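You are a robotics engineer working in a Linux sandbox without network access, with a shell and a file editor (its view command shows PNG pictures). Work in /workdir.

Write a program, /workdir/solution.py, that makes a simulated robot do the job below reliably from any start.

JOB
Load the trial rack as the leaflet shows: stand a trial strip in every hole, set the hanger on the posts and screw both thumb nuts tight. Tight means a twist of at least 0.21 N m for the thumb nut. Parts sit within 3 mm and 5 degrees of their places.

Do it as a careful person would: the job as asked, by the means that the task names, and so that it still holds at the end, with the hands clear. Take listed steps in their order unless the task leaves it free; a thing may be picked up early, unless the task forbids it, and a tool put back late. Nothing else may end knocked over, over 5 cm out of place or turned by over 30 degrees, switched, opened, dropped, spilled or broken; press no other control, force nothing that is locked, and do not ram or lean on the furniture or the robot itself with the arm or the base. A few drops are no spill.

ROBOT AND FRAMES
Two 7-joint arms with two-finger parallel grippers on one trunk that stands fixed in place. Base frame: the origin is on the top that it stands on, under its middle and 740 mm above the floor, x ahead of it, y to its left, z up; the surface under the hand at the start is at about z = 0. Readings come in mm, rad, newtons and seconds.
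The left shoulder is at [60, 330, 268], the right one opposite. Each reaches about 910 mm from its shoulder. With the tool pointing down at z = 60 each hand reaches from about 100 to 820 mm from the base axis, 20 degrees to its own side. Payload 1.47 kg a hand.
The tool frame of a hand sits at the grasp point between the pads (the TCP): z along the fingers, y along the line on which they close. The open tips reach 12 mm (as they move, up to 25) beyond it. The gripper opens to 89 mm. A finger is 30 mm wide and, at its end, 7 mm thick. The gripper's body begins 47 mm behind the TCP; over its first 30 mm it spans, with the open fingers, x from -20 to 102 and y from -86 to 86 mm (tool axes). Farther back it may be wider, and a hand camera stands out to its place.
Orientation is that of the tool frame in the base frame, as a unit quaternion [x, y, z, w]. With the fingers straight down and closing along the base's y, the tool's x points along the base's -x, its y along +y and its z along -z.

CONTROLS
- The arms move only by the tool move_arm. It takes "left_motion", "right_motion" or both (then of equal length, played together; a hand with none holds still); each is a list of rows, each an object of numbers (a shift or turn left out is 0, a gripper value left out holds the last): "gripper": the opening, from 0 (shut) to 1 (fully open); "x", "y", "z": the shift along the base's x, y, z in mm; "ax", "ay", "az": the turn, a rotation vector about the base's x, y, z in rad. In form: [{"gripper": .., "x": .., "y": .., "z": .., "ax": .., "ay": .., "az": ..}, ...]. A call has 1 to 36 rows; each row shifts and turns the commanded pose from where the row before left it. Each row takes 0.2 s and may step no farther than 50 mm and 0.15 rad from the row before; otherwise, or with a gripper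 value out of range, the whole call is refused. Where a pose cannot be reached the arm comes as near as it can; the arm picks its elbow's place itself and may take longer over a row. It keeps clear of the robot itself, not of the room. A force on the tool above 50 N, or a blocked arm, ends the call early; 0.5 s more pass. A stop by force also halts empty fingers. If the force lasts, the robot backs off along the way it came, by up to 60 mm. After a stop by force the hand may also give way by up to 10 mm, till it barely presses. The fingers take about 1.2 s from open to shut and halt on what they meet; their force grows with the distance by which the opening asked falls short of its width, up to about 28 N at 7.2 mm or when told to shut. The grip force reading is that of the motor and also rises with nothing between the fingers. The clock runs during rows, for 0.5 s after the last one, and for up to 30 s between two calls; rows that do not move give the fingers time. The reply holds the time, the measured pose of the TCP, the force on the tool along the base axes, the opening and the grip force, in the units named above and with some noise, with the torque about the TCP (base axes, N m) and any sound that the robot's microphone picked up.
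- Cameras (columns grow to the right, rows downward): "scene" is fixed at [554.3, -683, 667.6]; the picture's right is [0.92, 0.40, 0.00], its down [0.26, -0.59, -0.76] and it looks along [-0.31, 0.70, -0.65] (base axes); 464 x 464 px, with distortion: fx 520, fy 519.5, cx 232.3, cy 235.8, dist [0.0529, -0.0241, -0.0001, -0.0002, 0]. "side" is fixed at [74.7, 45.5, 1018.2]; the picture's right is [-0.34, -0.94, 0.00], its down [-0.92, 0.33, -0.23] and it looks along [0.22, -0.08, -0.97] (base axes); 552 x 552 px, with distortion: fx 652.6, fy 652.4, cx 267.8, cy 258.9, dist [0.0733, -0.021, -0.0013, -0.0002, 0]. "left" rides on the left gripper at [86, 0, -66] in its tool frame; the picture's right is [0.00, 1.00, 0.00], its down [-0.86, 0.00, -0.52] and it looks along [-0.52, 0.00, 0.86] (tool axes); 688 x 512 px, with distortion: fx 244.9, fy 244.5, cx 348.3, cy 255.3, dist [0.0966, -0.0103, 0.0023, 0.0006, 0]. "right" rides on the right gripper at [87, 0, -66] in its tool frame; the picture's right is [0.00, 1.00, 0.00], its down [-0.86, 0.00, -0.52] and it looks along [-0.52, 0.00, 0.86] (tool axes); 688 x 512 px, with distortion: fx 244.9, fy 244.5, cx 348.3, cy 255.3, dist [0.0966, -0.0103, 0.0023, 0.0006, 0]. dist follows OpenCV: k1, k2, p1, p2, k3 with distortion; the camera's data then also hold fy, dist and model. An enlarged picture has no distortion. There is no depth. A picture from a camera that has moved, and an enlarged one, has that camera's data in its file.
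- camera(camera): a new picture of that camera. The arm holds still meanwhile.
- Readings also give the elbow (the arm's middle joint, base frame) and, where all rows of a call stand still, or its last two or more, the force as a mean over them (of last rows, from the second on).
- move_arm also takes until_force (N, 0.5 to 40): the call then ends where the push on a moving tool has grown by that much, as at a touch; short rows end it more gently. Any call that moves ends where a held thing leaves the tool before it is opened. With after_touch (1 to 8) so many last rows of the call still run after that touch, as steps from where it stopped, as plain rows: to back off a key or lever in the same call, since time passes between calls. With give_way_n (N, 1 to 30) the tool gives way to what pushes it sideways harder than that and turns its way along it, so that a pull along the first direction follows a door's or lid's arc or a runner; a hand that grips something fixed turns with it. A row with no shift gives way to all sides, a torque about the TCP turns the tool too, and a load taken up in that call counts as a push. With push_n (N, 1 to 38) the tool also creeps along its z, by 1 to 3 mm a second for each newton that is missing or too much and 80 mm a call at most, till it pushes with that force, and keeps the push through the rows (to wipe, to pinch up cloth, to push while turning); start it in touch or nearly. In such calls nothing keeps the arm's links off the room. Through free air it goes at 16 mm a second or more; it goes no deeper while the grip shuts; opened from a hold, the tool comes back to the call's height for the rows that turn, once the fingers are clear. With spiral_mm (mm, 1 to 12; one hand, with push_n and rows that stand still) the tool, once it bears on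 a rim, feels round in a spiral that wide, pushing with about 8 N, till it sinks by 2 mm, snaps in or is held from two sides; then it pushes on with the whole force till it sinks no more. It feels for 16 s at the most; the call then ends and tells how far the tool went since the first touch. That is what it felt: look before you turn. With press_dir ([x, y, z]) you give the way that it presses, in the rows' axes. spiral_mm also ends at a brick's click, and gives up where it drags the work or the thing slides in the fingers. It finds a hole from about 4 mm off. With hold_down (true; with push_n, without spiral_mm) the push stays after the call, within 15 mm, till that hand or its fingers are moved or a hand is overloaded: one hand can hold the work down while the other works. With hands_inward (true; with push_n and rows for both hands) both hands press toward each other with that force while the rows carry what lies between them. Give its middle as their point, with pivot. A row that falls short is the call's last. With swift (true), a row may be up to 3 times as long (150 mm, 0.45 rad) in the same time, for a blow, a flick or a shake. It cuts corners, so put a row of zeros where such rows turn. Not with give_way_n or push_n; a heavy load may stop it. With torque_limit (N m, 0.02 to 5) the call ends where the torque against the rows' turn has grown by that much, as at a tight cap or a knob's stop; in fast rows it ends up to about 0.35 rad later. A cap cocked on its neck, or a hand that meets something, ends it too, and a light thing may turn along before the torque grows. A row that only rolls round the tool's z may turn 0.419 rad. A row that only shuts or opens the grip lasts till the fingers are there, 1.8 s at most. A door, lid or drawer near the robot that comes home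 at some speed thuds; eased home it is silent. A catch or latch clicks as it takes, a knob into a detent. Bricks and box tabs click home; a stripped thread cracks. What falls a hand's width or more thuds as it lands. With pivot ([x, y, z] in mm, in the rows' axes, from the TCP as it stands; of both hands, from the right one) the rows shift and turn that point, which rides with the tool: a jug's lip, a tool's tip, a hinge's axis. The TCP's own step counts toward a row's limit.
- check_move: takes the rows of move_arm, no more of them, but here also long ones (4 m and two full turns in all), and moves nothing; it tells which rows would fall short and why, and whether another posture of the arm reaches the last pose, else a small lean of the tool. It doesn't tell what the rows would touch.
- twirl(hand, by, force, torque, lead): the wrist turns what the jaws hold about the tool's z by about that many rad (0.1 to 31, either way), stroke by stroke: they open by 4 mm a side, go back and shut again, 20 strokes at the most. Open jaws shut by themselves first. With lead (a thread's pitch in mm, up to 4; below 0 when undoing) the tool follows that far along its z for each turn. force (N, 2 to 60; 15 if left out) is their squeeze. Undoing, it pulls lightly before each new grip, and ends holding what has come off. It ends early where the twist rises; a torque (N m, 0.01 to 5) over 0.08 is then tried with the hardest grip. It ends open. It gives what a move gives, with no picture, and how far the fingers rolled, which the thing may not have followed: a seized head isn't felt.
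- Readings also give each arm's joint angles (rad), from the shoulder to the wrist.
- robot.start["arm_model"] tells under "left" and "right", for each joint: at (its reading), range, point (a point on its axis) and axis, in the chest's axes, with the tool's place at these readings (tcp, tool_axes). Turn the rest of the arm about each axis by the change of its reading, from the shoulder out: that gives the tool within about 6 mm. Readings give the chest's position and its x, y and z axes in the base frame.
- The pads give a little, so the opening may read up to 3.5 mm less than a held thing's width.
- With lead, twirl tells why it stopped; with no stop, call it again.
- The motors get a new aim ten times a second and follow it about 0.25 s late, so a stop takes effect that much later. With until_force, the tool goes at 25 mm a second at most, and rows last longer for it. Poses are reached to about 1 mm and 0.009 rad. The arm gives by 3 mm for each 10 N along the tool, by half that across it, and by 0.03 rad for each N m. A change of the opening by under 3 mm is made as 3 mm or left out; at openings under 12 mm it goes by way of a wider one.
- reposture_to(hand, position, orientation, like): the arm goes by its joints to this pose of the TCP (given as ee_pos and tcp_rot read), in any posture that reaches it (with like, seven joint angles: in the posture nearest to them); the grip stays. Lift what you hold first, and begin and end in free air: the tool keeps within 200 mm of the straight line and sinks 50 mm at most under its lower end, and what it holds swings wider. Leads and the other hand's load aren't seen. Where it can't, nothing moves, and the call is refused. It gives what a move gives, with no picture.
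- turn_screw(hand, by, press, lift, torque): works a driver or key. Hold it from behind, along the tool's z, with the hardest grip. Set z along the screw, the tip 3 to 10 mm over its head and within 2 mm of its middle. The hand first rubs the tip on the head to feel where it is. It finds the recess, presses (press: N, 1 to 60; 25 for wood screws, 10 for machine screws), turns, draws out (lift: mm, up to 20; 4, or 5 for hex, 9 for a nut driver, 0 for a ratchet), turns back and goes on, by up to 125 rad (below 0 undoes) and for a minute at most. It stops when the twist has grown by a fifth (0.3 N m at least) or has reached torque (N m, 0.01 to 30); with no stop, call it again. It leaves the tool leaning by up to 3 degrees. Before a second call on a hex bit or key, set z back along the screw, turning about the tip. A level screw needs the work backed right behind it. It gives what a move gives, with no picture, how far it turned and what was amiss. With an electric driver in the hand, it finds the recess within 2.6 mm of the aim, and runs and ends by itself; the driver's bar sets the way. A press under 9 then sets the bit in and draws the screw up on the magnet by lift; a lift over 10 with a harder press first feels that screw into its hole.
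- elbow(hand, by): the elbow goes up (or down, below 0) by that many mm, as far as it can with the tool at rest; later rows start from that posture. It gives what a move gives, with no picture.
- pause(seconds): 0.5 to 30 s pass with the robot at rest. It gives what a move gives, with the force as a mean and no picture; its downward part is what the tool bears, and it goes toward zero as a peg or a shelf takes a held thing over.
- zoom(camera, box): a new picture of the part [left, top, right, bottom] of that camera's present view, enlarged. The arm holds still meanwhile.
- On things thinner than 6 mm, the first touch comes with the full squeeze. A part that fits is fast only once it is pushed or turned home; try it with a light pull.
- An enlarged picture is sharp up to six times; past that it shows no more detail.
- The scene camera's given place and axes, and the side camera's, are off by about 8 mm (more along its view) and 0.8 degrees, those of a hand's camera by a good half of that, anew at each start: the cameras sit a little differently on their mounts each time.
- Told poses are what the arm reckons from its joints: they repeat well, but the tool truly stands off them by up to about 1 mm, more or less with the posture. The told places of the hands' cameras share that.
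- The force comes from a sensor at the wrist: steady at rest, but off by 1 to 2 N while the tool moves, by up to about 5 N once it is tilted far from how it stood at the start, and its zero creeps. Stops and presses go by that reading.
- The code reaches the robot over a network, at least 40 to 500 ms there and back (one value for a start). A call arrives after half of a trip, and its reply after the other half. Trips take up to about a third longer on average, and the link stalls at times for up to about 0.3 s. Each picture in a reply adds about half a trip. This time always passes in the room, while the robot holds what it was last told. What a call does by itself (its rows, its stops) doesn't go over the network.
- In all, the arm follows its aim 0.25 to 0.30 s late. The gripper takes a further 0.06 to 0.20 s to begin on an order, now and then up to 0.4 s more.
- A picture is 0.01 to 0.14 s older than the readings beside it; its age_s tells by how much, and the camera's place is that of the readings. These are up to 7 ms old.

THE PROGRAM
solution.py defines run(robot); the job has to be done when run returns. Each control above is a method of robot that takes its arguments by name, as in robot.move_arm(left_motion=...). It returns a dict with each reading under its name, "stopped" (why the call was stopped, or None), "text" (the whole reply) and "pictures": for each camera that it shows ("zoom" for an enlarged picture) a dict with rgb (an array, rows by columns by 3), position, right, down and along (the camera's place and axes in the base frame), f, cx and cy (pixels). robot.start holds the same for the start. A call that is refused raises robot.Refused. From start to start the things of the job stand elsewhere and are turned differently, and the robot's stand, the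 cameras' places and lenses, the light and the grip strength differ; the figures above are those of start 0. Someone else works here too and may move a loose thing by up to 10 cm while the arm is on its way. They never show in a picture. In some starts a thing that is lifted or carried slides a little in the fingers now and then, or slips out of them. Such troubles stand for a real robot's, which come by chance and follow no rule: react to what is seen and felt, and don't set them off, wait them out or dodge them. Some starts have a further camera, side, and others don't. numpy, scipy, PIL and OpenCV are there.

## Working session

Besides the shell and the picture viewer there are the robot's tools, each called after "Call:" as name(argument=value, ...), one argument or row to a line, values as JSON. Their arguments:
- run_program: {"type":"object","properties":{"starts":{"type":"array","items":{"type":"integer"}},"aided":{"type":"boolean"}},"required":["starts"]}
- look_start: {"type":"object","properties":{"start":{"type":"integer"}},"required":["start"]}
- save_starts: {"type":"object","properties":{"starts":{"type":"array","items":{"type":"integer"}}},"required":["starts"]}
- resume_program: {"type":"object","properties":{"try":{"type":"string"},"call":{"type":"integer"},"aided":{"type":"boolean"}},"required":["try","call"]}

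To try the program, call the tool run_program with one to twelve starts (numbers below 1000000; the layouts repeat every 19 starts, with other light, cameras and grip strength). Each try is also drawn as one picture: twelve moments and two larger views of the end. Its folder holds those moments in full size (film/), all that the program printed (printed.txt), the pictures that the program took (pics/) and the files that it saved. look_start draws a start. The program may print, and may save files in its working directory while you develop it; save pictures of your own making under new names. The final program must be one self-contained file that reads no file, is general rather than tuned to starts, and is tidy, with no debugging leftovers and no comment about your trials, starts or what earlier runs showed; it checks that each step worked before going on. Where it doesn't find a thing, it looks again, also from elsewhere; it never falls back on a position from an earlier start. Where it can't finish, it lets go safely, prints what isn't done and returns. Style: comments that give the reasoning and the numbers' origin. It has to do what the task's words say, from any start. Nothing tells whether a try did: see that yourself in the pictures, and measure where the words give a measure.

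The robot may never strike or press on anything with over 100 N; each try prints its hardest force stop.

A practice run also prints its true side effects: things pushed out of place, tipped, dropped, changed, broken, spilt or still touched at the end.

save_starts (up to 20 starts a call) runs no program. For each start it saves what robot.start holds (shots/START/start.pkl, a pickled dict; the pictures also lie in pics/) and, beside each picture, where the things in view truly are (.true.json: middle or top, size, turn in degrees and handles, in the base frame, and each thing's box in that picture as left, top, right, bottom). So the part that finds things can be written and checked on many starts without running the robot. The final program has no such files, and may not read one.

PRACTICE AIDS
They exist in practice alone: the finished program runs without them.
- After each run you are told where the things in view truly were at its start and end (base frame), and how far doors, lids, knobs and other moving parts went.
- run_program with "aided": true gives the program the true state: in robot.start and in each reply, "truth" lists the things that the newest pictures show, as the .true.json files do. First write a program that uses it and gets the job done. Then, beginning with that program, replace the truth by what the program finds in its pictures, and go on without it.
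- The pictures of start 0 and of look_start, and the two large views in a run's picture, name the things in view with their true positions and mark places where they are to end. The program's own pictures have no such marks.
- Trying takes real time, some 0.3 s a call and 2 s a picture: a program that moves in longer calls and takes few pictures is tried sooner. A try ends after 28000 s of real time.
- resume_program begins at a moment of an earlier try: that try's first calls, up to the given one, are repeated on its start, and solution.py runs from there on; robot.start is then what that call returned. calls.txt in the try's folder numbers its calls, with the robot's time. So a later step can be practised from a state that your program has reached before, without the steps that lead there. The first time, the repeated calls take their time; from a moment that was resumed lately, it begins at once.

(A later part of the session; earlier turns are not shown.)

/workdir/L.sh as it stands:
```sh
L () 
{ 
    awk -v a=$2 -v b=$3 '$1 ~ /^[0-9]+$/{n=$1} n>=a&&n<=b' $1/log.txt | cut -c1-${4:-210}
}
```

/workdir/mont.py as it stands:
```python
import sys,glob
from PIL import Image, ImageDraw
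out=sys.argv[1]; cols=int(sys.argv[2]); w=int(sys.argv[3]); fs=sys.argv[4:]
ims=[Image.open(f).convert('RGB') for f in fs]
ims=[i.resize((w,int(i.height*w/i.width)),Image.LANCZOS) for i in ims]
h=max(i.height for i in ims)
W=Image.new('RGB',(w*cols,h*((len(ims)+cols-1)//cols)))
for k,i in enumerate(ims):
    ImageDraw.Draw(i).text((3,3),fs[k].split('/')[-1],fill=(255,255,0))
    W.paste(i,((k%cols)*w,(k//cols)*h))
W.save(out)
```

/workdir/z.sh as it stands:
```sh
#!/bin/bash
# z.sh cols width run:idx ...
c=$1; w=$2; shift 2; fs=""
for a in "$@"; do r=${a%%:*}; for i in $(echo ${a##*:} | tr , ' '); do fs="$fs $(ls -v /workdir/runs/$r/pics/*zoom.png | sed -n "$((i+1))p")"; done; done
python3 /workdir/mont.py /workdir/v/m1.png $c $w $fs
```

```bash
cd /workdir/runs; . ../L.sh; L 024_start65 360 410 200; cat ../kin.py
```

```text
360 ZOOM 41 right look<find_nut<nut_tight
      T trial strip (344.0, 95.0, 60.0) -119.0 90
      T trial strip (365.0, -3.0, 60.0) 62.0 90
      T trial strip (366.0, -24.0, 60.0) 62.0 90
      T rack hanger (354.0, 29.0, 178.0) -90.0 0
      T thumb nut (354.0, 123.0, 122.0) 20.0 0
      fit nut [353.34 123.94 130.19] yaw 0.0 d [-0.75  0.91 -7.81  0.    0.    0.  ] share 0.88
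361 643 R move<travel<park<pick_up<start_nut [ 289.5 -419.4  329. ] -90.0 [-0.2 -0.1] F -0.1 0.0 -0.5 Tz 0.02 op 36.7 q -0.1,-0.2,1.4 el -120 -326 505 
362 644 R raise_elbow<park<pick_up<start_nut [ 290.  -419.4  329.3] -89.9 [-0.2 -0. ] F -0.1 -0.1 -0.4 Tz 0.02 op 36.7 q -0.1,-0.2,1.4 el -120 -326 505 
363 check left ok
364 649 L move<travel<pick_up<start_nut [208.1 193.1 197.5] -60.0 [ 0.2 -0.1] F 0.0 0.5 0.1 Tz 0.0 op 43.6 q 0.8,-0.1,-0.2 el -91 498 463 
365 650 L rest<look<find_near<pick_up<start_nut [207.6 192.8 197.5] -59.9 [ 0.1 -0.2] F -0.2 0.2 0.1 Tz 0.0 op 43.6 q 0.8,-0.1,-0.2 el -91 498 462 
366 ZOOM 42 left look<find_near<pick_up<start_nut
      fit nut [207.54 192.6   13.54] yaw 0.0 d [-0.46  0.6  -0.46  0.    0.    0.  ] share 1.00
367 656 L feel<reach_in<pick_up<start_nut [207.9 193.1  81.9] -59.8 [-0.1  0.2] F -0.1 0.2 0.2 Tz 0.0 op 43.6 q 0.8,-0.1,-0.3 el -60 460 507 
368 657 L rest<look<pick_up<start_nut [207.9 193.   82.1] -59.8 [-0.3  0.2] F -0.1 0.3 0.1 Tz 0.0 op 43.6 q 0.8,-0.1,-0.3 el -60 460 507 
369 ZOOM 43 left look<pick_up<start_nut
      fit nut [207.47 192.71  13.76] yaw 0.0 d [-0.07  0.11  0.22  0.    0.    0.  ] share 1.00
370 658 L move<pick_up<start_nut [207.5 193.3  76.4] -60.3 [0.1 0.1] F -0.5 0.0 0.0 Tz -0.01 op 43.6 q 0.8,-0.1,-0.2 el -56 456 511 
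371 661 L feel<reach_in<pick_up<start_nut [208.  192.1  26.6] -60.1 [0.1 0.1] F -0.3 0.5 0.2 Tz 0.0 op 43.6 q 1.1,-0.6,0.1 el 39 437 545 
372 662 L grip<pick_up<start_nut [208.  192.1  26.6] -60.1 [-0.1  0.1] F -0.2 0.3 0.1 Tz 0.01 op 0.0 q 1.1,-0.6,0.1 el 39 437 545 
373 664 L grip<pick_up<start_nut [208.  192.1  26.6] -60.1 [-0.1  0.1] F 0.0 0.3 0.4 Tz 0.01 op 44.0 q 1.1,-0.6,0.1 el 39 437 545 
PRINT Trying again: the nut was not gripped squarely.
374 664 L raise_elbow [207.9 192.1  26.6] -60.1 [-0.1  0.1] F -0.1 0.2 0.2 Tz 0.01 op 44.0 q 1.1,-0.6,0.1 el 39 437 545 
375 665 R raise_elbow [ 290.  -419.3  329.1] -89.9 [-0.2 -0. ] F 0.5 -0.2 -0.3 Tz 0.02 op 36.7 q -0.1,-0.2,1.4 el -120 -326 505 
376 670 L move<travel<find_nut [352.  -63.5 210. ] -83.8 [ 0.  -0.3] F -0.4 0.7 -0.2 Tz 0.01 op 37.2 q 1.5,-0.6,-0.6 el 95 261 555 
377 671 L rest<look<find_nut [351.6 -63.7 210.5] -83.8 [-0.1 -0.3] F -0.2 0.1 0.2 Tz 0.0 op 37.2 q 1.5,-0.6,-0.6 el 95 261 556 
378 ZOOM 44 left look<find_nut
      T thumb nut (146.0, 252.0, 7.0) -111.0 0
      fit nut [351.95 -66.93 134.76] yaw 0.0 d [-0.69 -3.45 -3.24  0.    0.    0.  ] share 0.31
379 677 L move<travel<park<pick_up<start_nut [290.4 419.6 328.8] 90.0 [ 0.  -0.2] F -0.2 0.2 0.0 Tz -0.01 op 37.2 q 0.4,-0.4,1.6 el -124 426 481 
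380 678 L raise_elbow<park<pick_up<start_nut [290.3 419.8 328.6] 89.8 [ 0. -0.] F -0.2 0.4 0.1 Tz 0.0 op 37.2 q -0.1,-0.2,1.3 el -117 317 507 
381 check left ok
382 683 L move<travel<pick_up<start_nut [207.2 192.9 197. ] -60.0 [0.1 0.5] F -0.5 0.2 -0.1 Tz -0.01 op 44.0 q 0.9,-0.1,-0.2 el -80 507 463 
383 684 L rest<look<find_near<pick_up<start_nut [207.3 192.7 197.4] -59.9 [-0.1  0.3] F -0.3 0.3 0.1 Tz 0.0 op 44.0 q 0.9,-0.1,-0.2 el -80 507 462 
384 ZOOM 45 left look<find_near<pick_up<start_nut
      fit nut [144.18 252.1   13.27] yaw -0.0 d [-0.37  0.5  -0.27  0.    0.   -0.  ] share 1.00
PRINT Trying again: the nut is not where it was seen.
385 685 L raise_elbow [207.3 192.7 197.4] -59.9 [0.1 0.4] F -0.4 0.3 0.1 Tz -0.01 op 44.0 q 0.9,-0.1,-0.2 el -80 507 462 
386 686 R raise_elbow [ 290.1 -419.3  329.1] -89.9 [-0.2 -0. ] F -0.1 -0.1 -0.3 Tz 0.02 op 36.7 q -0.1,-0.2,1.4 el -120 -326 505 
387 690 L move<travel<find_nut [352.8 -63.7 209.9] -84.4 [ 0.  -0.2] F -0.3 0.1 0.4 Tz 0.0 op 37.2 q 1.0,-0.1,-0.5 el 105 267 555 
388 691 L rest<look<find_nut [352.6 -63.3 209.9] -84.4 [ 0.  -0.2] F -0.4 0.2 0.0 Tz 0.0 op 37.2 q 1.0,-0.1,-0.5 el 104 267 556 
389 ZOOM 46 left look<find_nut
      fit nut [352.37 -68.97 137.69] yaw 0.0 d [-0.27 -5.48 -0.31  0.    0.    0.  ] share 0.35
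390 697 L move<travel<park<pick_up<start_nut [289.7 420.3 328.8] 90.0 [ 0.1 -0.2] F -0.2 0.1 -0.1 Tz 0.0 op 37.2 q 0.1,-0.3,1.5 el -125 358 499 
391 698 L raise_elbow<park<pick_up<start_nut [290.5 420.5 328.7] 90.2 [ 0.1 -0.1] F -0.3 0.3 -0.1 Tz 0.01 op 37.2 q -0.1,-0.2,1.4 el -119 323 506 
392 check left left hand would fall short: row 9 (row 9: joint 2, 4 at its end (1 is at the shoulder); short by 22.0 mm and 0.0 rad; another posture of the arm reaches the last pose)
393 check left ok
394 703 L move<travel<pick_up<start_nut [180.3 221.6 190.8] -40.1 [ 9.6 11.5] F -0.3 0.4 0.2 Tz 0.0 op 44.0 q 0.8,-0.0,0.1 el -80 467 492 
395 704 L rest<look<find_near<pick_up<start_nut [180.2 221.7 190.8] -40.0 [ 9.5 11.4] F -0.4 0.3 0.1 Tz -0.01 op 44.0 q 0.8,-0.0,0.1 el -81 468 491 
396 ZOOM 47 left look<find_near<pick_up<start_nut
      fit nut [143.86 252.34  13.54] yaw -0.0 d [-0.31  0.24  0.28  0.    0.   -0.  ] share 1.00
397 710 L feel<reach_in<pick_up<start_nut [156.4 241.2  80.2] -40.0 [ 9.6 11.6] F -0.3 0.2 0.3 Tz 0.0 op 44.0 q 0.8,-0.0,0.0 el -80 463 495 
398 711 L rest<look<pick_up<start_nut [156.6 241.   80.5] -40.0 [ 9.5 11.4] F -0.3 0.4 0.2 Tz 0.0 op 44.0 q 0.8,-0.0,0.0 el -80 463 495 
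399 ZOOM 48 left look<pick_up<start_nut
      fit nut [143.58 252.23  13.84] yaw 0.0 d [-0.28 -0.12  0.3   0.    0.    0.  ] share 1.00
400 712 L move<pick_up<start_nut [156.2 241.4  74.9] -40.0 [ 9.5 11.4] F 0.1 -0.1 0.1 Tz 0.01 op 44.0 q 0.8,-0.0,0.0 el -77 460 498 
401 715 L feel<reach_in<pick_up<start_nut [146.7 249.4  26.8] -40.0 [ 9.5 11.4] F -0.7 0.3 1.1 Tz 0.02 op 44.0 q 1.4,-1.2,0.7 el 77 589 414 STOP stopped in row 11 (left hand): the force on the tool ch
402 717 L grip<pick_up<start_nut [147.2 249.2  28.2] -40.0 [ 9.8 11.7] F -0.9 0.5 5.8 Tz 0.01 op 26.0 q 1.4,-1.2,0.7 el 79 588 415 
403 720 L move<travel<sight<seat<start_nut [344.8 -52.8 293.6] -79.8 [14.2  2.1] F -0.1 0.4 -0.5 Tz 0.0 op 26.0 q 3.1,-1.6,0.1 el 260 294 485 
PRINT Trying again: the left hand did not arrive.
404 721 L raise_elbow [344.9 -52.8 293.5] -79.6 [14.1  2.2] F -0.3 0.4 -0.6 Tz -0.01 op 26.0 q 3.1,-1.6,0.1 el 252 293 492 
405 722 R raise_elbow [ 290.  -419.1  329. ] -89.9 [-0.2 -0. ] F -0.1 -0.5 -0.4 Tz 0.02 op 36.7 q -0.1,-0.2,1.4 el -120 -326 505 
406 723 L move<travel<sight<seat<start_nut [344.9 -52.7 293.3] -79.6 [14.2  2.2] F -0.4 0.4 -0.2 Tz -0.02 op 26.0 q 3.1,-1.6,0.1 el 252 293 492 
PRINT Trying again: the left hand did not arrive.
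407 724 L raise_elbow [344.9 -52.7 293.3] -79.6 [14.2  2.2] F -0.4 0.4 -0.4 Tz -0.01 op 26.0 q 3.1,-1.6,0.1 el 252 293 492 
408 725 R raise_elbow [ 290.  -419.1  329. ] -89.9 [-0.2 -0. ] F -0.1 -0.5 -0.5 Tz 0.02 op 36.7 q -0.1,-0.2,1.4 el -120 -326 505 
409 729 L move<travel<put_back [156.7 241.3  74.5] -40.2 [ 9.6 11.6] F -0.4 0.4 -0.3 Tz 0.0 op 26.0 q 1.5,-1.1,0.7 el 92 606 374 
410 733 L sink<put_back [156.8 241.7  28.8] -40.2 [ 9.6 11.6] F -0.3 0.6 0.8 Tz -0.01 op 26.0 q 1.5,-1.3,0.7 el 104 589 407 STOP stopped in row 17 (left hand): the force on the tool changed by as muc
import numpy as np
from scipy.spatial.transform import Rotation as Rot
def fk(m,q,frames=False):
    R=np.eye(3);t=np.array([0,0,268.]);F=[]
    for a,p,d in zip(np.array(m['axis']),np.array(m['point']),np.array(q)-m['at']):
        a=a/np.linalg.norm(a); F.append((R@p+t,R@a)); S=Rot.from_rotvec(a*d).as_matrix(); t=t+R@(p-S@p); R=R@S
    out=(R@m['tcp']+t,R@np.array(m['tool_axes']).T)
    return out+(F,) if frames else out
```

```bash
cd /workdir; ./z.sh 2 800 024_start59:20,21,23,24
```

```text
(no output)
```

View /workdir/v/m1.png

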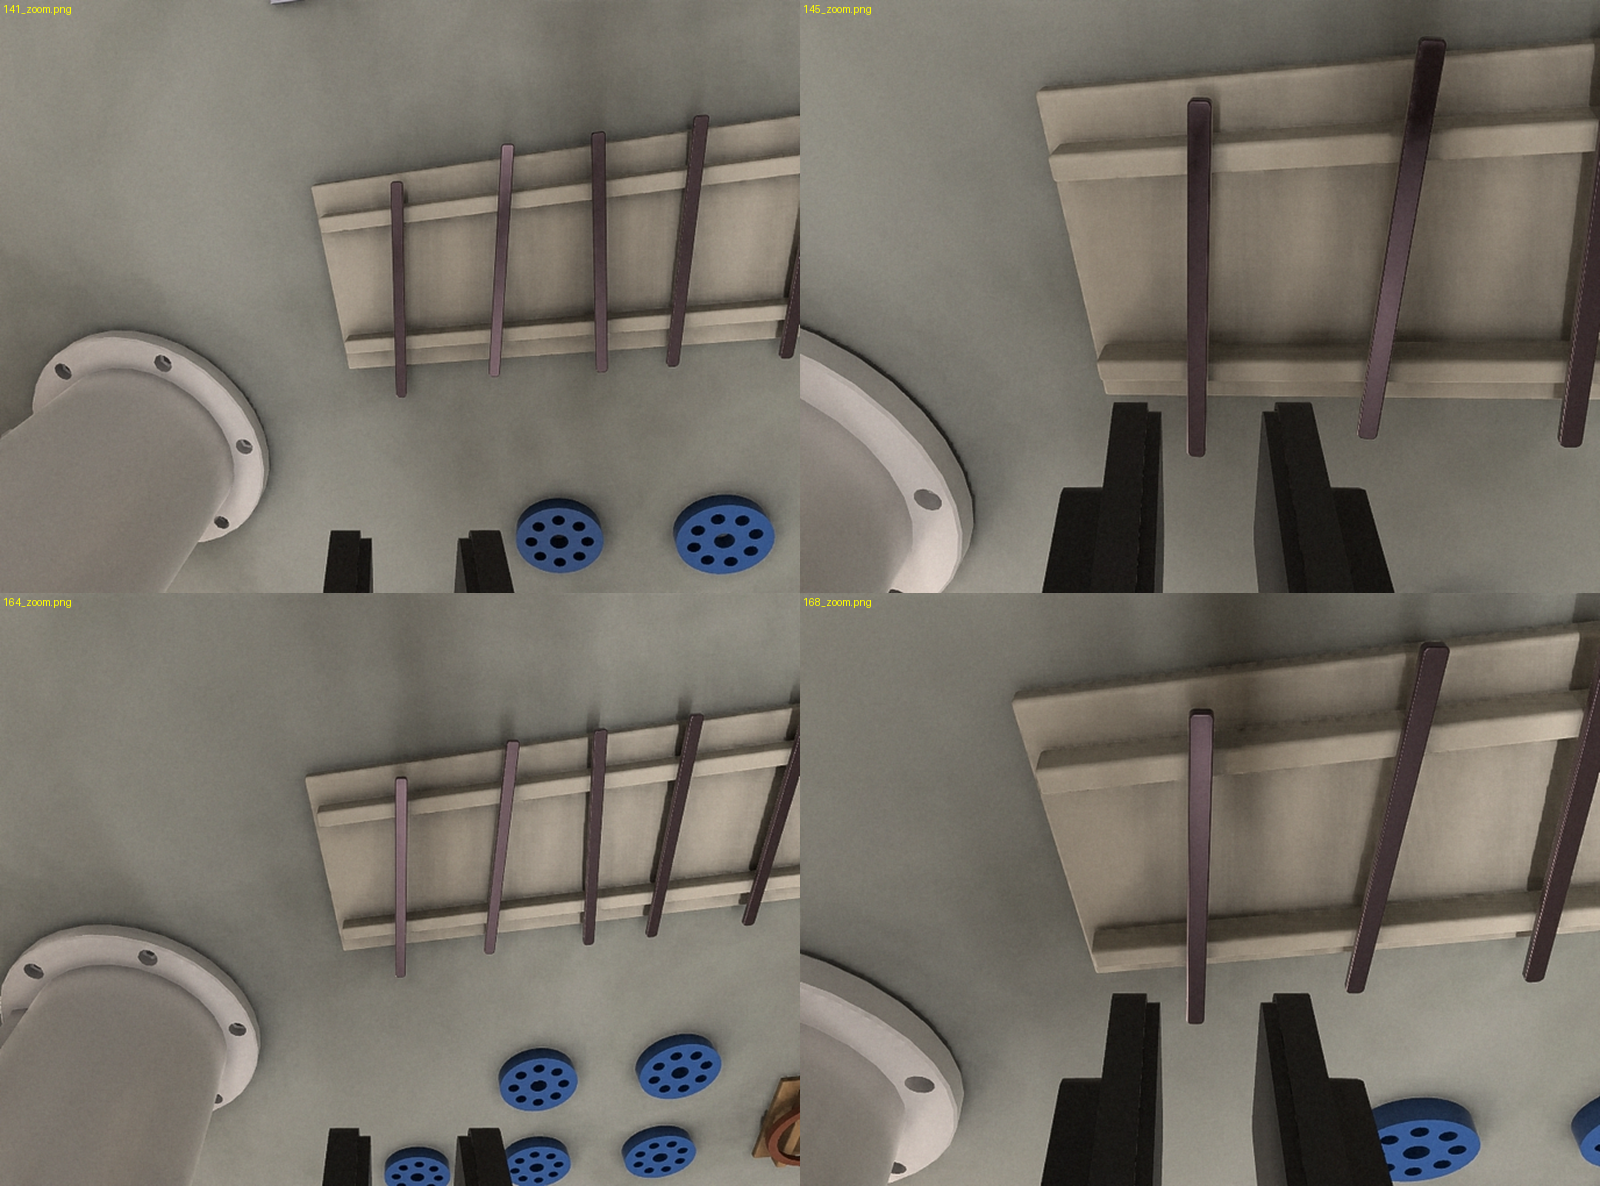

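```bash
cd /workdir/runs; . ../L.sh; ls 024_start57; grep -n -i "left the tool" 024_start57/calls.txt | cut -c1-600; head -c 600 024_start57/calls.txt; L 024_start59 200 215 200; grep -c settle 024_start*/log.txt; L 024_start57 276 400 170 | grep -v "rest<\|  T " | head -90
```

```text
calls.txt
film
film.png
log.pkl
log.txt
pics
printed.txt
solution.py
1 7.4 s move_arm
2 8.4 s elbow
3 15.8 s move_arm
4 16.7 s elbow
5 17.5 s move_arm
6 18.6 s pause
7 18.7 s zoom
8 21.6 s move_arm
9 22.6 s pause
10 22.7 s zoom
11 25.6 s move_arm
12 26.5 s elbow
13 27.3 s move_arm
14 28.4 s pause
15 28.5 s zoom
16 31.3 s move_arm
17 32.4 s pause
18 32.5 s zoom
19 39.8 s move_arm
20 40.9 s pause
21 41.0 s zoom
22 44.1 s move_arm
23 45.2 s pause
24 45.2 s zoom
25 46.9 s move_arm
26 48.0 s pause
27 48.0 s zoom
28 49.8 s move_arm
29 50.9 s pause
30 50.9 s zoom
31 54.1 s move_arm
32 55.1 s pause
33 55.2 s zoom
34 56.7 s move_arm
35 57.8 s pause
36 57.9 s zoom
37 61.200 378 R grip<stand_strip [294.2  46.9 110.4] -90.2 [0.1 0.1] F 0.3 -0.2 0.0 Tz 0.0 op 12.7 q 0.5,0.5,2.6 el 114 -272 555 
201 379 R move<stand_strip [294.   45.9 199.9] -90.2 [ 0.2 -0.2] F 0.3 -0.5 -0.2 Tz -0.02 op 12.7 q 0.5,0.5,2.6 el 70 -295 563 
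202 380 R move<travel<strip_stands [295.3  46.7 199.8] -90.2 [ 0.2 -0.2] F 0.3 -0.1 0.0 Tz -0.01 op 12.7 q 0.5,0.5,2.6 el 71 -294 563 
203 382 R rest<look<strip_stands [295.2  46.8 199.9] -90.2 [ 0.2 -0.2] F 0.3 -0.1 0.1 Tz -0.01 op 12.7 q 0.5,0.5,2.6 el 71 -294 563 
204 ZOOM 30 right look<strip_stands
      T trial strip (294.0, 45.0, 60.0) 89.0 90
      T trial strip (315.0, -53.0, 60.0) -14.0 90
      T trial strip (316.0, -75.0, 60.0) -14.0 90
205 386 R move<travel<park<pick_up<set_hanger [ 289.5 -420.3  331.4] -89.8 [0.1 0.2] F 0.4 -0.2 0.0 Tz 0.0 op 12.7 q 0.0,-0.2,1.4 el -122 -347 503 
206 388 R raise_elbow<park<pick_up<set_hanger [ 289.8 -420.   331.2] -89.8 [-0.   0.2] F 0.5 -0.1 0.1 Tz -0.01 op 12.7 q -0.2,-0.1,1.3 el -114 -307 508 
207 check right ok
208 392 R move<travel<pick_up<set_hanger [ 165.6 -109.2  223.8] 39.0 [ 19.  -23.8] F 0.5 -0.3 0.3 Tz 0.04 op 40.0 q 1.0,0.4,0.4 el -105 -564 349 
209 393 R rest<look<find_near<pick_up<set_hanger [ 165.8 -109.4  223.8] 38.9 [ 19.1 -23.5] F 0.5 -0.3 0.2 Tz 0.03 op 40.0 q 1.0,0.4,0.4 el -105 -564 349 
210 ZOOM 31 right look<find_near<pick_up<set_hanger
      fit hanger [205.34 -51.06   2.05] yaw 86.3 d [-0.87  0.11 -0.95  0.    0.   -0.71] share 0.68
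PRINT Trying again: the hanger is not where it was seen.
211 395 L raise_elbow [289.9 420.2 330.4] 89.8 [ 0.2 -0. ] F 0.1 -0.3 0.0 Tz 0.0 op 14.8 q -0.0,-0.2,1.4 el -120 332 505 
212 396 R raise_elbow [ 165.9 -109.3  223.6] 39.1 [ 18.9 -23.4] F 0.4 -0.2 0.2 Tz 0.02 op 40.0 q 1.4,0.0,0.8 el 6 -602 376 
213 400 R move<travel<hanger_sits [354.7 -19.8 295.4] 0.0 [ 0.  -0.2] F 0.2 -0.1 0.0 Tz -0.01 op 40.0 q 1.2,-0.3,0.9 el 74 -342 565 
214 401 R rest<look<hanger_sits [354.7 -19.9 295.4] 0.0 [ 0.  -0.2] F 0.3 -0.3 0.1 Tz 0.0 op 40.0 q 1.2,-0.3,0.9 el 74 -342 565 
215 ZOOM 32 right look<hanger_sits
      fit hanger [305.91 -20.03 113.98] yaw 90.1 d [-0.34 -0.05 -1.02  0.    0.14  0.15] share 0.23
024_start49/log.txt:36
024_start57/log.txt:66
024_start58/log.txt:22
024_start59/log.txt:71
024_start60/log.txt:58
024_start61/log.txt:37
024_start65/log.txt:37
024_start66/log.txt:33
024_start70/log.txt:8
024_start73/log.txt:6
024_start74/log.txt:5
024_start75/log.txt:31
276 472 R grip<pick_up<start_nut [216.2 -34.5  27.1] 59.7 [0.1 0.1] F 0.1 0.0 0.3 Tz 0.02 op 27.5 q 0.4,0.7,0.1 el 88 -282 561 
277 475 R move<travel<sight<seat<start_nut [353.9  60.5 180. ] 84.7 [ 0.1 -0.6] F 0.4 0.3 -0.3 Tz 0.02 op 27.5 q 0.5,0.5,-0.5 el 123 -272 553 
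279 ZOOM 47 right look<sight<seat<start_nut
      fit nut [352.81  59.75 165.16] yaw 24.6 d [-0.34 -0.04 -0.15  0.    0.    0.  ] share 0.85
      fit stud [354.55  73.29 130.  ] yaw -95.5 d [-0.7  -0.04  0.    0.    0.    0.  ] share 1.00
280 477 R move<seat<start_nut [354.8  73.4 178.4] 84.7 [0.2 0.3] F 0.4 0.4 -1.2 Tz 0.01 op 27.5 q 0.5,0.5,-0.5 el 133 -265 549 
281 479 R sink<seat<start_nut [355.2  73.1 165. ] 84.6 [0.3 0.2] F 0.7 0.4 -0.8 Tz 0.01 op 27.5 q 0.5,0.5,-0.5 el 138 -263 547 
283 483 R sink<seat<start_nut [355.2  73.5 156.3] 84.6 [0.1 0.2] F 0.4 -0.4 0.0 Tz 0.01 op 27.5 q 0.5,0.5,-0.5 el 141 -261 546 STOP stopped in row 12 (right hand): the fo
285 485 R move<seat<start_nut [355.1  73.4 168.8] 84.6 [0.3 0.2] F 0.1 0.1 -0.6 Tz 0.0 op 27.5 q 0.5,0.5,-0.5 el 136 -263 548 
286 486 R move<seat<start_nut [355.1  73.7 168.7] 84.6 [-0.2  0. ] F 0.5 0.2 -1.0 Tz 0.02 op 27.5 q 0.5,0.5,-0.5 el 137 -262 547 
287 487 R sink<seat<start_nut [355.1  73.6 163.9] 84.6 [-0.3  0. ] F 0.3 0.1 -0.8 Tz 0.0 op 27.5 q 0.5,0.5,-0.5 el 139 -261 547 
289 490 R sink<seat<start_nut [355.2  73.8 156.6] 84.6 [-0.3  0. ] F 0.1 -0.3 0.0 Tz 0.01 op 27.5 q 0.5,0.5,-0.5 el 142 -260 546 STOP stopped in row 10 (right hand): the 
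291 492 R move<seat<start_nut [355.2  73.3 168.4] 84.6 [-0.2  0. ] F 0.3 0.1 -0.9 Tz 0.0 op 27.5 q 0.5,0.5,-0.5 el 137 -263 548 
292 493 R move<seat<start_nut [355.2  73.2 168.2] 84.6 [-0.2  0. ] F 0.5 0.2 -0.7 Tz 0.0 op 27.5 q 0.5,0.5,-0.5 el 137 -262 547 
293 494 R sink<seat<start_nut [355.1  73.3 164.4] 84.6 [-0.3  0. ] F 0.5 0.3 -0.7 Tz 0.01 op 27.5 q 0.5,0.5,-0.5 el 139 -262 547 
295 496 R settle<seat<start_nut [355.   73.5 163.4] 84.6 [-0.1 -0.4] F 0.1 0.5 -0.7 Tz 0.02 op 27.5 q 0.5,0.5,-0.5 el 137 -262 547 
297 498 R settle<seat<start_nut [355.3  73.3 162.2] 84.6 [ 0.3 -0.8] F 0.6 0.6 -0.7 Tz 0.01 op 27.5 q 0.5,0.5,-0.4 el 137 -263 548 
299 501 R sink<seat<start_nut [355.3  73.6 156.8] 84.6 [ 0.3 -0.8] F 0.0 -0.2 -0.1 Tz 0.01 op 27.5 q 0.5,0.5,-0.4 el 139 -261 547 STOP stopped in row 8 (right hand): the 
301 503 R move<seat<start_nut [355.4  73.7 169.8] 84.6 [-0.1 -1.2] F 0.6 0.6 -0.4 Tz 0.01 op 27.5 q 0.5,0.5,-0.4 el 134 -264 549 
302 504 R move<seat<start_nut [355.3  74.  169.3] 84.1 [0.  0.2] F 0.7 0.3 -0.7 Tz 0.01 op 27.5 q 0.5,0.5,-0.5 el 137 -263 548 
303 505 R sink<seat<start_nut [355.4  74.1 163.5] 84.2 [-0.1  0.2] F 0.4 0.5 -0.5 Tz 0.01 op 27.5 q 0.5,0.5,-0.5 el 139 -261 547 
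305 508 R sink<seat<start_nut [355.3  74.5 157.3] 84.2 [-0.1  0.2] F 0.5 -0.1 0.4 Tz 0.01 op 27.5 q 0.5,0.5,-0.4 el 142 -260 546 STOP stopped in row 9 (right hand): the f
307 510 R move<seat<start_nut [355.4  74.  169.6] 84.2 [0.  0.2] F 0.7 0.7 -0.7 Tz 0.0 op 27.5 q 0.5,0.5,-0.5 el 137 -263 548 
308 512 R move<travel<sight<seat<start_nut [353.4  60.4 178. ] 84.7 [ 0.2 -0. ] F 0.3 0.5 -1.5 Tz 0.01 op 27.5 q 0.5,0.5,-0.5 el 124 -271 553 
310 ZOOM 48 right look<sight<seat<start_nut
      fit nut [353.07  59.97 164.89] yaw 24.7 d [-0.23 -0.37 -0.17  0.    0.    0.  ] share 0.85
      fit stud [354.76  73.34 130.  ] yaw -95.5 d [-0.77  0.16  0.    0.    0.    0.  ] share 1.00
311 514 R move<seat<start_nut [354.5  74.8 178.3] 84.7 [ 0.2 -0. ] F 0.3 0.5 -0.8 Tz 0.01 op 27.5 q 0.5,0.5,-0.5 el 134 -264 549 
312 516 R sink<seat<start_nut [354.5  74.8 164.3] 84.7 [0.1 0.1] F 0.1 0.2 -0.7 Tz 0.02 op 27.5 q 0.5,0.5,-0.5 el 138 -262 547 
314 518 R settle<seat<start_nut [355.3  73.8 163.7] 84.2 [ 0.7 -0.3] F 0.6 0.2 -0.6 Tz 0.01 op 27.5 q 0.5,0.5,-0.5 el 136 -263 548 
316 519 R settle<seat<start_nut [353.4  74.5 162.1] 84.7 [ 1.2 -1.1] F 0.1 0.4 -0.7 Tz 0.0 op 27.5 q 0.5,0.5,-0.5 el 133 -265 549 
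318 521 R settle<seat<start_nut [355.6  72.4 162.1] 84.2 [ 2.2 -0.6] F 0.4 0.4 -0.9 Tz 0.01 op 27.5 q 0.5,0.5,-0.5 el 132 -266 550 
319 523 R sink<seat<start_nut [354.9  72.4 156.4] 84.2 [ 2.2 -0.6] F 0.3 -0.1 0.0 Tz 0.01 op 27.5 q 0.5,0.5,-0.5 el 134 -265 549 STOP stopped in row 8 (right hand): the f
321 525 R move<seat<start_nut [354.7  72.6 169.2] 84.2 [ 2.3 -0.7] F 0.2 0.8 -0.6 Tz 0.01 op 27.5 q 0.5,0.5,-0.5 el 129 -268 551 
322 528 R move<travel<sight<seat<start_nut [353.5  61.1 179.4] 84.8 [0.  0.2] F 0.7 0.4 -0.4 Tz 0.02 op 27.5 q 0.5,0.5,-0.5 el 125 -271 553 
324 ZOOM 49 right look<sight<seat<start_nut
      fit nut [352.7   60.71 165.87] yaw 24.8 d [-0.1   0.35 -0.02  0.    0.    0.  ] share 0.87
      fit stud [354.51  73.28 130.  ] yaw -95.5 d [-0.69 -0.07  0.    0.    0.    0.  ] share 1.00
325 530 R move<seat<start_nut [354.1  74.2 178.6] 84.4 [ 0.2 -0.3] F 0.8 0.2 -0.5 Tz 0.01 op 27.5 q 0.5,0.5,-0.5 el 132 -265 549 
326 531 R sink<seat<start_nut [354.4  73.9 164.5] 84.3 [ 0.2 -0.2] F 0.5 0.3 -0.6 Tz 0.02 op 27.5 q 0.5,0.5,-0.5 el 137 -263 548 
328 533 R settle<seat<start_nut [355.   72.9 164.4] 84.3 [0.4 0.4] F 0.2 0.7 -0.6 Tz 0.01 op 27.5 q 0.5,0.5,-0.5 el 138 -263 547 
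330 535 R settle<seat<start_nut [355.2  72.9 162.9] 84.4 [1.1 0.7] F 0.3 0.0 -0.8 Tz 0.01 op 27.5 q 0.5,0.5,-0.5 el 137 -264 548 
332 537 R settle<seat<start_nut [354.1  72.5 161.7] 84.4 [1.1 0.7] F 0.2 0.3 -0.8 Tz 0.01 op 27.5 q 0.5,0.5,-0.5 el 137 -264 548 
333 539 R sink<seat<start_nut [354.   72.5 154. ] 84.3 [1.  0.6] F 2.4 -0.7 -0.2 Tz 0.01 op 27.5 q 0.5,0.5,-0.5 el 140 -262 547 
334 540 R sink<seat<start_nut [354.2  72.9 148.2] 84.4 [1.  0.6] F 1.1 0.5 0.3 Tz 0.0 op 27.5 q 0.5,0.5,-0.5 el 142 -261 546 STOP stopped in row 4 (right hand): the force
336 543 R grip<start_nut [354.2  72.8 148.1] 84.4 [1.  0.6] F 0.5 0.3 -0.2 Tz 0.01 op 36.8 q 0.5,0.5,-0.5 el 142 -261 546 
337 544 R move<travel<find_nut [353.9  72.8 209.6] 84.4 [ 0.4 -0.3] F 0.3 0.2 -0.3 Tz 0.01 op 36.8 q 0.5,0.5,-0.5 el 122 -271 553 
339 ZOOM 50 right look<find_nut
      fit nut [353.57  72.67 134.34] yaw 0.0 d [-0.95  0.08 -3.66  0.    0.    0.  ] share 0.94
340 546 R move<travel<find_nut<tighten [354.9  72.  209.8] 84.3 [0.1 0.2] F 0.7 0.2 -0.2 Tz 0.02 op 36.8 q 0.5,0.5,-0.5 el 123 -271 553 
342 ZOOM 51 right look<find_nut<tighten
      fit nut [353.63  73.16 134.63] yaw 0.0 d [-0.88  0.57 -3.37  0.    0.    0.  ] share 0.94
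343 551 R move<tighten [352.7  73.5 180.2] -150.8 [ 0.2 -0.2] F 0.2 0.5 0.1 Tz 0.02 op 36.8 q 0.3,0.7,-2.6 el 138 -271 549 
344 553 R feel<tighten [353.7  73.5 143.5] -151.5 [ 0.1 -0.1] F 0.7 0.4 0.0 Tz 0.0 op 36.8 q 0.3,0.6,-2.6 el 154 -265 543 
346 555 R settle<tighten [354.   72.7 142.9] -151.4 [0.9 0.1] F 0.5 0.4 -0.1 Tz 0.01 op 36.8 q 0.3,0.6,-2.6 el 153 -266 543 
348 557 R settle<tighten [353.3  72.4 141.7] -151.5 [1.4 0.2] F 0.7 0.6 -0.2 Tz 0.01 op 36.8 q 0.3,0.7,-2.6 el 152 -267 544 
350 559 R settle<tighten [354.4  72.6 140.6] -151.5 [1.4 1.1] F 0.5 0.5 0.0 Tz 0.02 op 36.8 q 0.3,0.7,-2.6 el 155 -266 543 
351 560 R grip<tighten [354.3  72.7 140.9] -151.5 [1.4 1.1] F 0.4 0.3 0.1 Tz 0.02 op 25.9 q 0.3,0.7,-2.6 el 155 -266 543 
352 566 R turn<tighten [354.6  73.1 140.4] 38.6 [-1.1 -1. ] F 1.3 0.6 -0.1 Tz -0.04 op 25.9 q 0.6,0.3,0.4 el 139 -251 544 STOP stopped in row 21 (right hand): the torque 
353 567 R grip<tighten [354.5  73.1 140.3] 38.7 [-1.1 -1. ] F 0.4 0.2 0.0 Tz 0.01 op 36.8 q 0.6,0.3,0.4 el 139 -251 544 
354 569 R turn<tighten [354.4  73.  140.4] -151.0 [1.3 0.9] F 0.6 0.4 0.4 Tz 0.01 op 36.8 q 0.3,0.7,-2.6 el 158 -267 542 
356 572 R grip<tighten [354.7  73.  140.8] -151.0 [1.2 0.8] F 1.3 -1.0 0.6 Tz 0.02 op 27.2 q 0.3,0.7,-2.6 el 157 -267 542 
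357 573 R turn<tighten [354.7  73.  140.8] -155.0 [1.4 0.8] F 1.0 0.0 0.0 Tz 0.04 op 27.2 q 0.3,0.7,-2.5 el 156 -267 543 
358 574 R turn<tighten [354.7  73.  140.8] -158.8 [1.4 0.6] F 0.6 0.5 -0.2 Tz 0.04 op 27.2 q 0.3,0.7,-2.5 el 155 -267 543 
359 576 R turn<tighten [354.7  73.  140.8] -162.8 [1.4 0.7] F 0.5 0.3 0.2 Tz 0.04 op 27.2 q 0.3,0.7,-2.4 el 155 -267 543 
360 577 R turn<tighten [354.6  73.  140.8] -166.7 [1.4 0.5] F 0.4 0.3 0.0 Tz 0.04 op 27.2 q 0.3,0.6,-2.3 el 154 -266 543 
361 578 R turn<tighten [354.6  72.9 140.8] -170.8 [1.6 0.5] F 0.5 0.6 0.0 Tz 0.04 op 27.2 q 0.3,0.6,-2.3 el 153 -266 544 
362 579 R turn<tighten [354.6  72.9 140.7] -174.7 [1.6 0.3] F 0.6 0.6 0.0 Tz 0.03 op 27.2 q 0.3,0.6,-2.2 el 152 -266 544 
363 580 R turn<tighten [354.6  72.9 140.7] -179.0 [1.6 0.2] F 0.4 0.5 0.1 Tz 0.04 op 27.2 q 0.3,0.6,-2.1 el 151 -266 544 
364 582 R turn<tighten [354.6  72.9 140.7] 177.1 [1.6 0.1] F 0.5 0.6 -0.1 Tz 0.04 op 26.9 q 0.3,0.6,-2.1 el 150 -265 544 
365 583 R turn<tighten [354.5  72.9 140.7] 173.2 [1.6 0. ] F 0.6 0.3 0.1 Tz 0.03 op 26.9 q 0.4,0.6,-2.0 el 150 -265 544 
366 584 R turn<tighten [354.5  72.9 140.7] 169.4 [ 1.7 -0.2] F 0.5 0.6 0.1 Tz 0.04 op 26.9 q 0.4,0.6,-1.9 el 149 -265 545 
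367 585 R turn<tighten [354.5  72.9 140.7] 164.9 [ 1.7 -0.2] F 0.9 0.5 0.0 Tz 0.04 op 26.9 q 0.4,0.6,-1.8 el 148 -265 545 
368 587 R turn<tighten [354.4  72.9 140.7] 161.2 [ 1.6 -0.4] F 0.8 0.3 -0.1 Tz 0.04 op 26.9 q 0.4,0.6,-1.8 el 148 -264 545 
369 588 R turn<tighten [354.4  72.9 140.7] 157.4 [ 1.6 -0.4] F 0.7 0.6 -0.2 Tz 0.04 op 26.9 q 0.4,0.6,-1.7 el 147 -264 545 
370 589 R turn<tighten [354.4  72.9 140.7] 153.3 [ 1.5 -0.6] F 0.7 0.5 0.1 Tz 0.04 op 26.9 q 0.4,0.6,-1.6 el 146 -264 545 
371 590 R turn<tighten [354.4  72.9 140.7] 149.4 [ 1.5 -0.6] F 0.6 0.5 -0.4 Tz 0.03 op 26.9 q 0.4,0.6,-1.6 el 146 -263 545 
372 592 R turn<tighten [354.4  73.  140.7] 145.1 [ 1.4 -0.8] F 0.4 0.3 -0.1 Tz 0.04 op 26.9 q 0.4,0.5,-1.5 el 145 -263 545 
373 593 R turn<tighten [354.3  73.  140.7] 141.4 [ 1.4 -0.9] F 0.6 0.5 0.1 Tz 0.05 op 26.9 q 0.4,0.5,-1.4 el 145 -263 545 
374 594 R turn<tighten [354.3  73.  140.7] 137.4 [ 1.2 -1. ] F 0.5 0.6 0.0 Tz 0.04 op 26.9 q 0.4,0.5,-1.4 el 145 -262 545 
375 595 R turn<tighten [354.3  73.  140.7] 133.3 [ 1.1 -1. ] F 0.6 0.4 0.1 Tz 0.04 op 26.9 q 0.4,0.5,-1.3 el 144 -262 545 
376 596 R turn<tighten [354.3  73.  140.7] 129.2 [ 1.  -1.1] F 0.6 0.7 0.1 Tz 0.05 op 26.9 q 0.4,0.5,-1.2 el 144 -261 545 
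377 598 R turn<tighten [354.3  73.  140.7] 125.3 [ 1.  -1.1] F 0.6 0.2 0.0 Tz 0.05 op 26.9 q 0.5,0.5,-1.1 el 144 -261 545 
378 599 R turn<tighten [354.3  73.  140.7] 121.4 [ 0.8 -1.1] F 0.6 0.3 -0.1 Tz 0.04 op 26.9 q 0.5,0.5,-1.1 el 143 -260 545 
379 600 R turn<tighten [354.3  73.  140.7] 117.6 [ 0.7 -1.2] F 0.6 0.0 -0.1 Tz 0.03 op 26.9 q 0.5,0.5,-1.0 el 143 -260 545 
380 601 R turn<tighten [354.3  73.1 140.7] 113.3 [ 0.7 -1.3] F 0.6 0.2 0.1 Tz 0.04 op 26.9 q 0.5,0.5,-0.9 el 143 -260 545 
381 603 R turn<tighten [354.3  73.1 140.7] 109.4 [ 0.5 -1.2] F 0.4 0.6 -0.3 Tz 0.03 op 26.9 q 0.5,0.5,-0.9 el 143 -259 545 
382 604 R turn<tighten [354.3  73.1 140.7] 105.7 [ 0.4 -1.3] F 0.4 0.3 -0.1 Tz 0.04 op 26.9 q 0.5,0.5,-0.8 el 142 -259 545 
383 605 R turn<tighten [354.3  73.1 140.7] 101.2 [ 0.2 -1.4] F 0.5 0.0 0.2 Tz 0.04 op 26.9 q 0.5,0.5,-0.7 el 142 -258 545 
384 606 R turn<tighten [354.2  73.1 140.6] 97.4 [ 0.4 -1.4] F 0.8 0.2 0.0 Tz 0.04 op 26.9 q 0.5,0.5,-0.7 el 142 -258 545 
```

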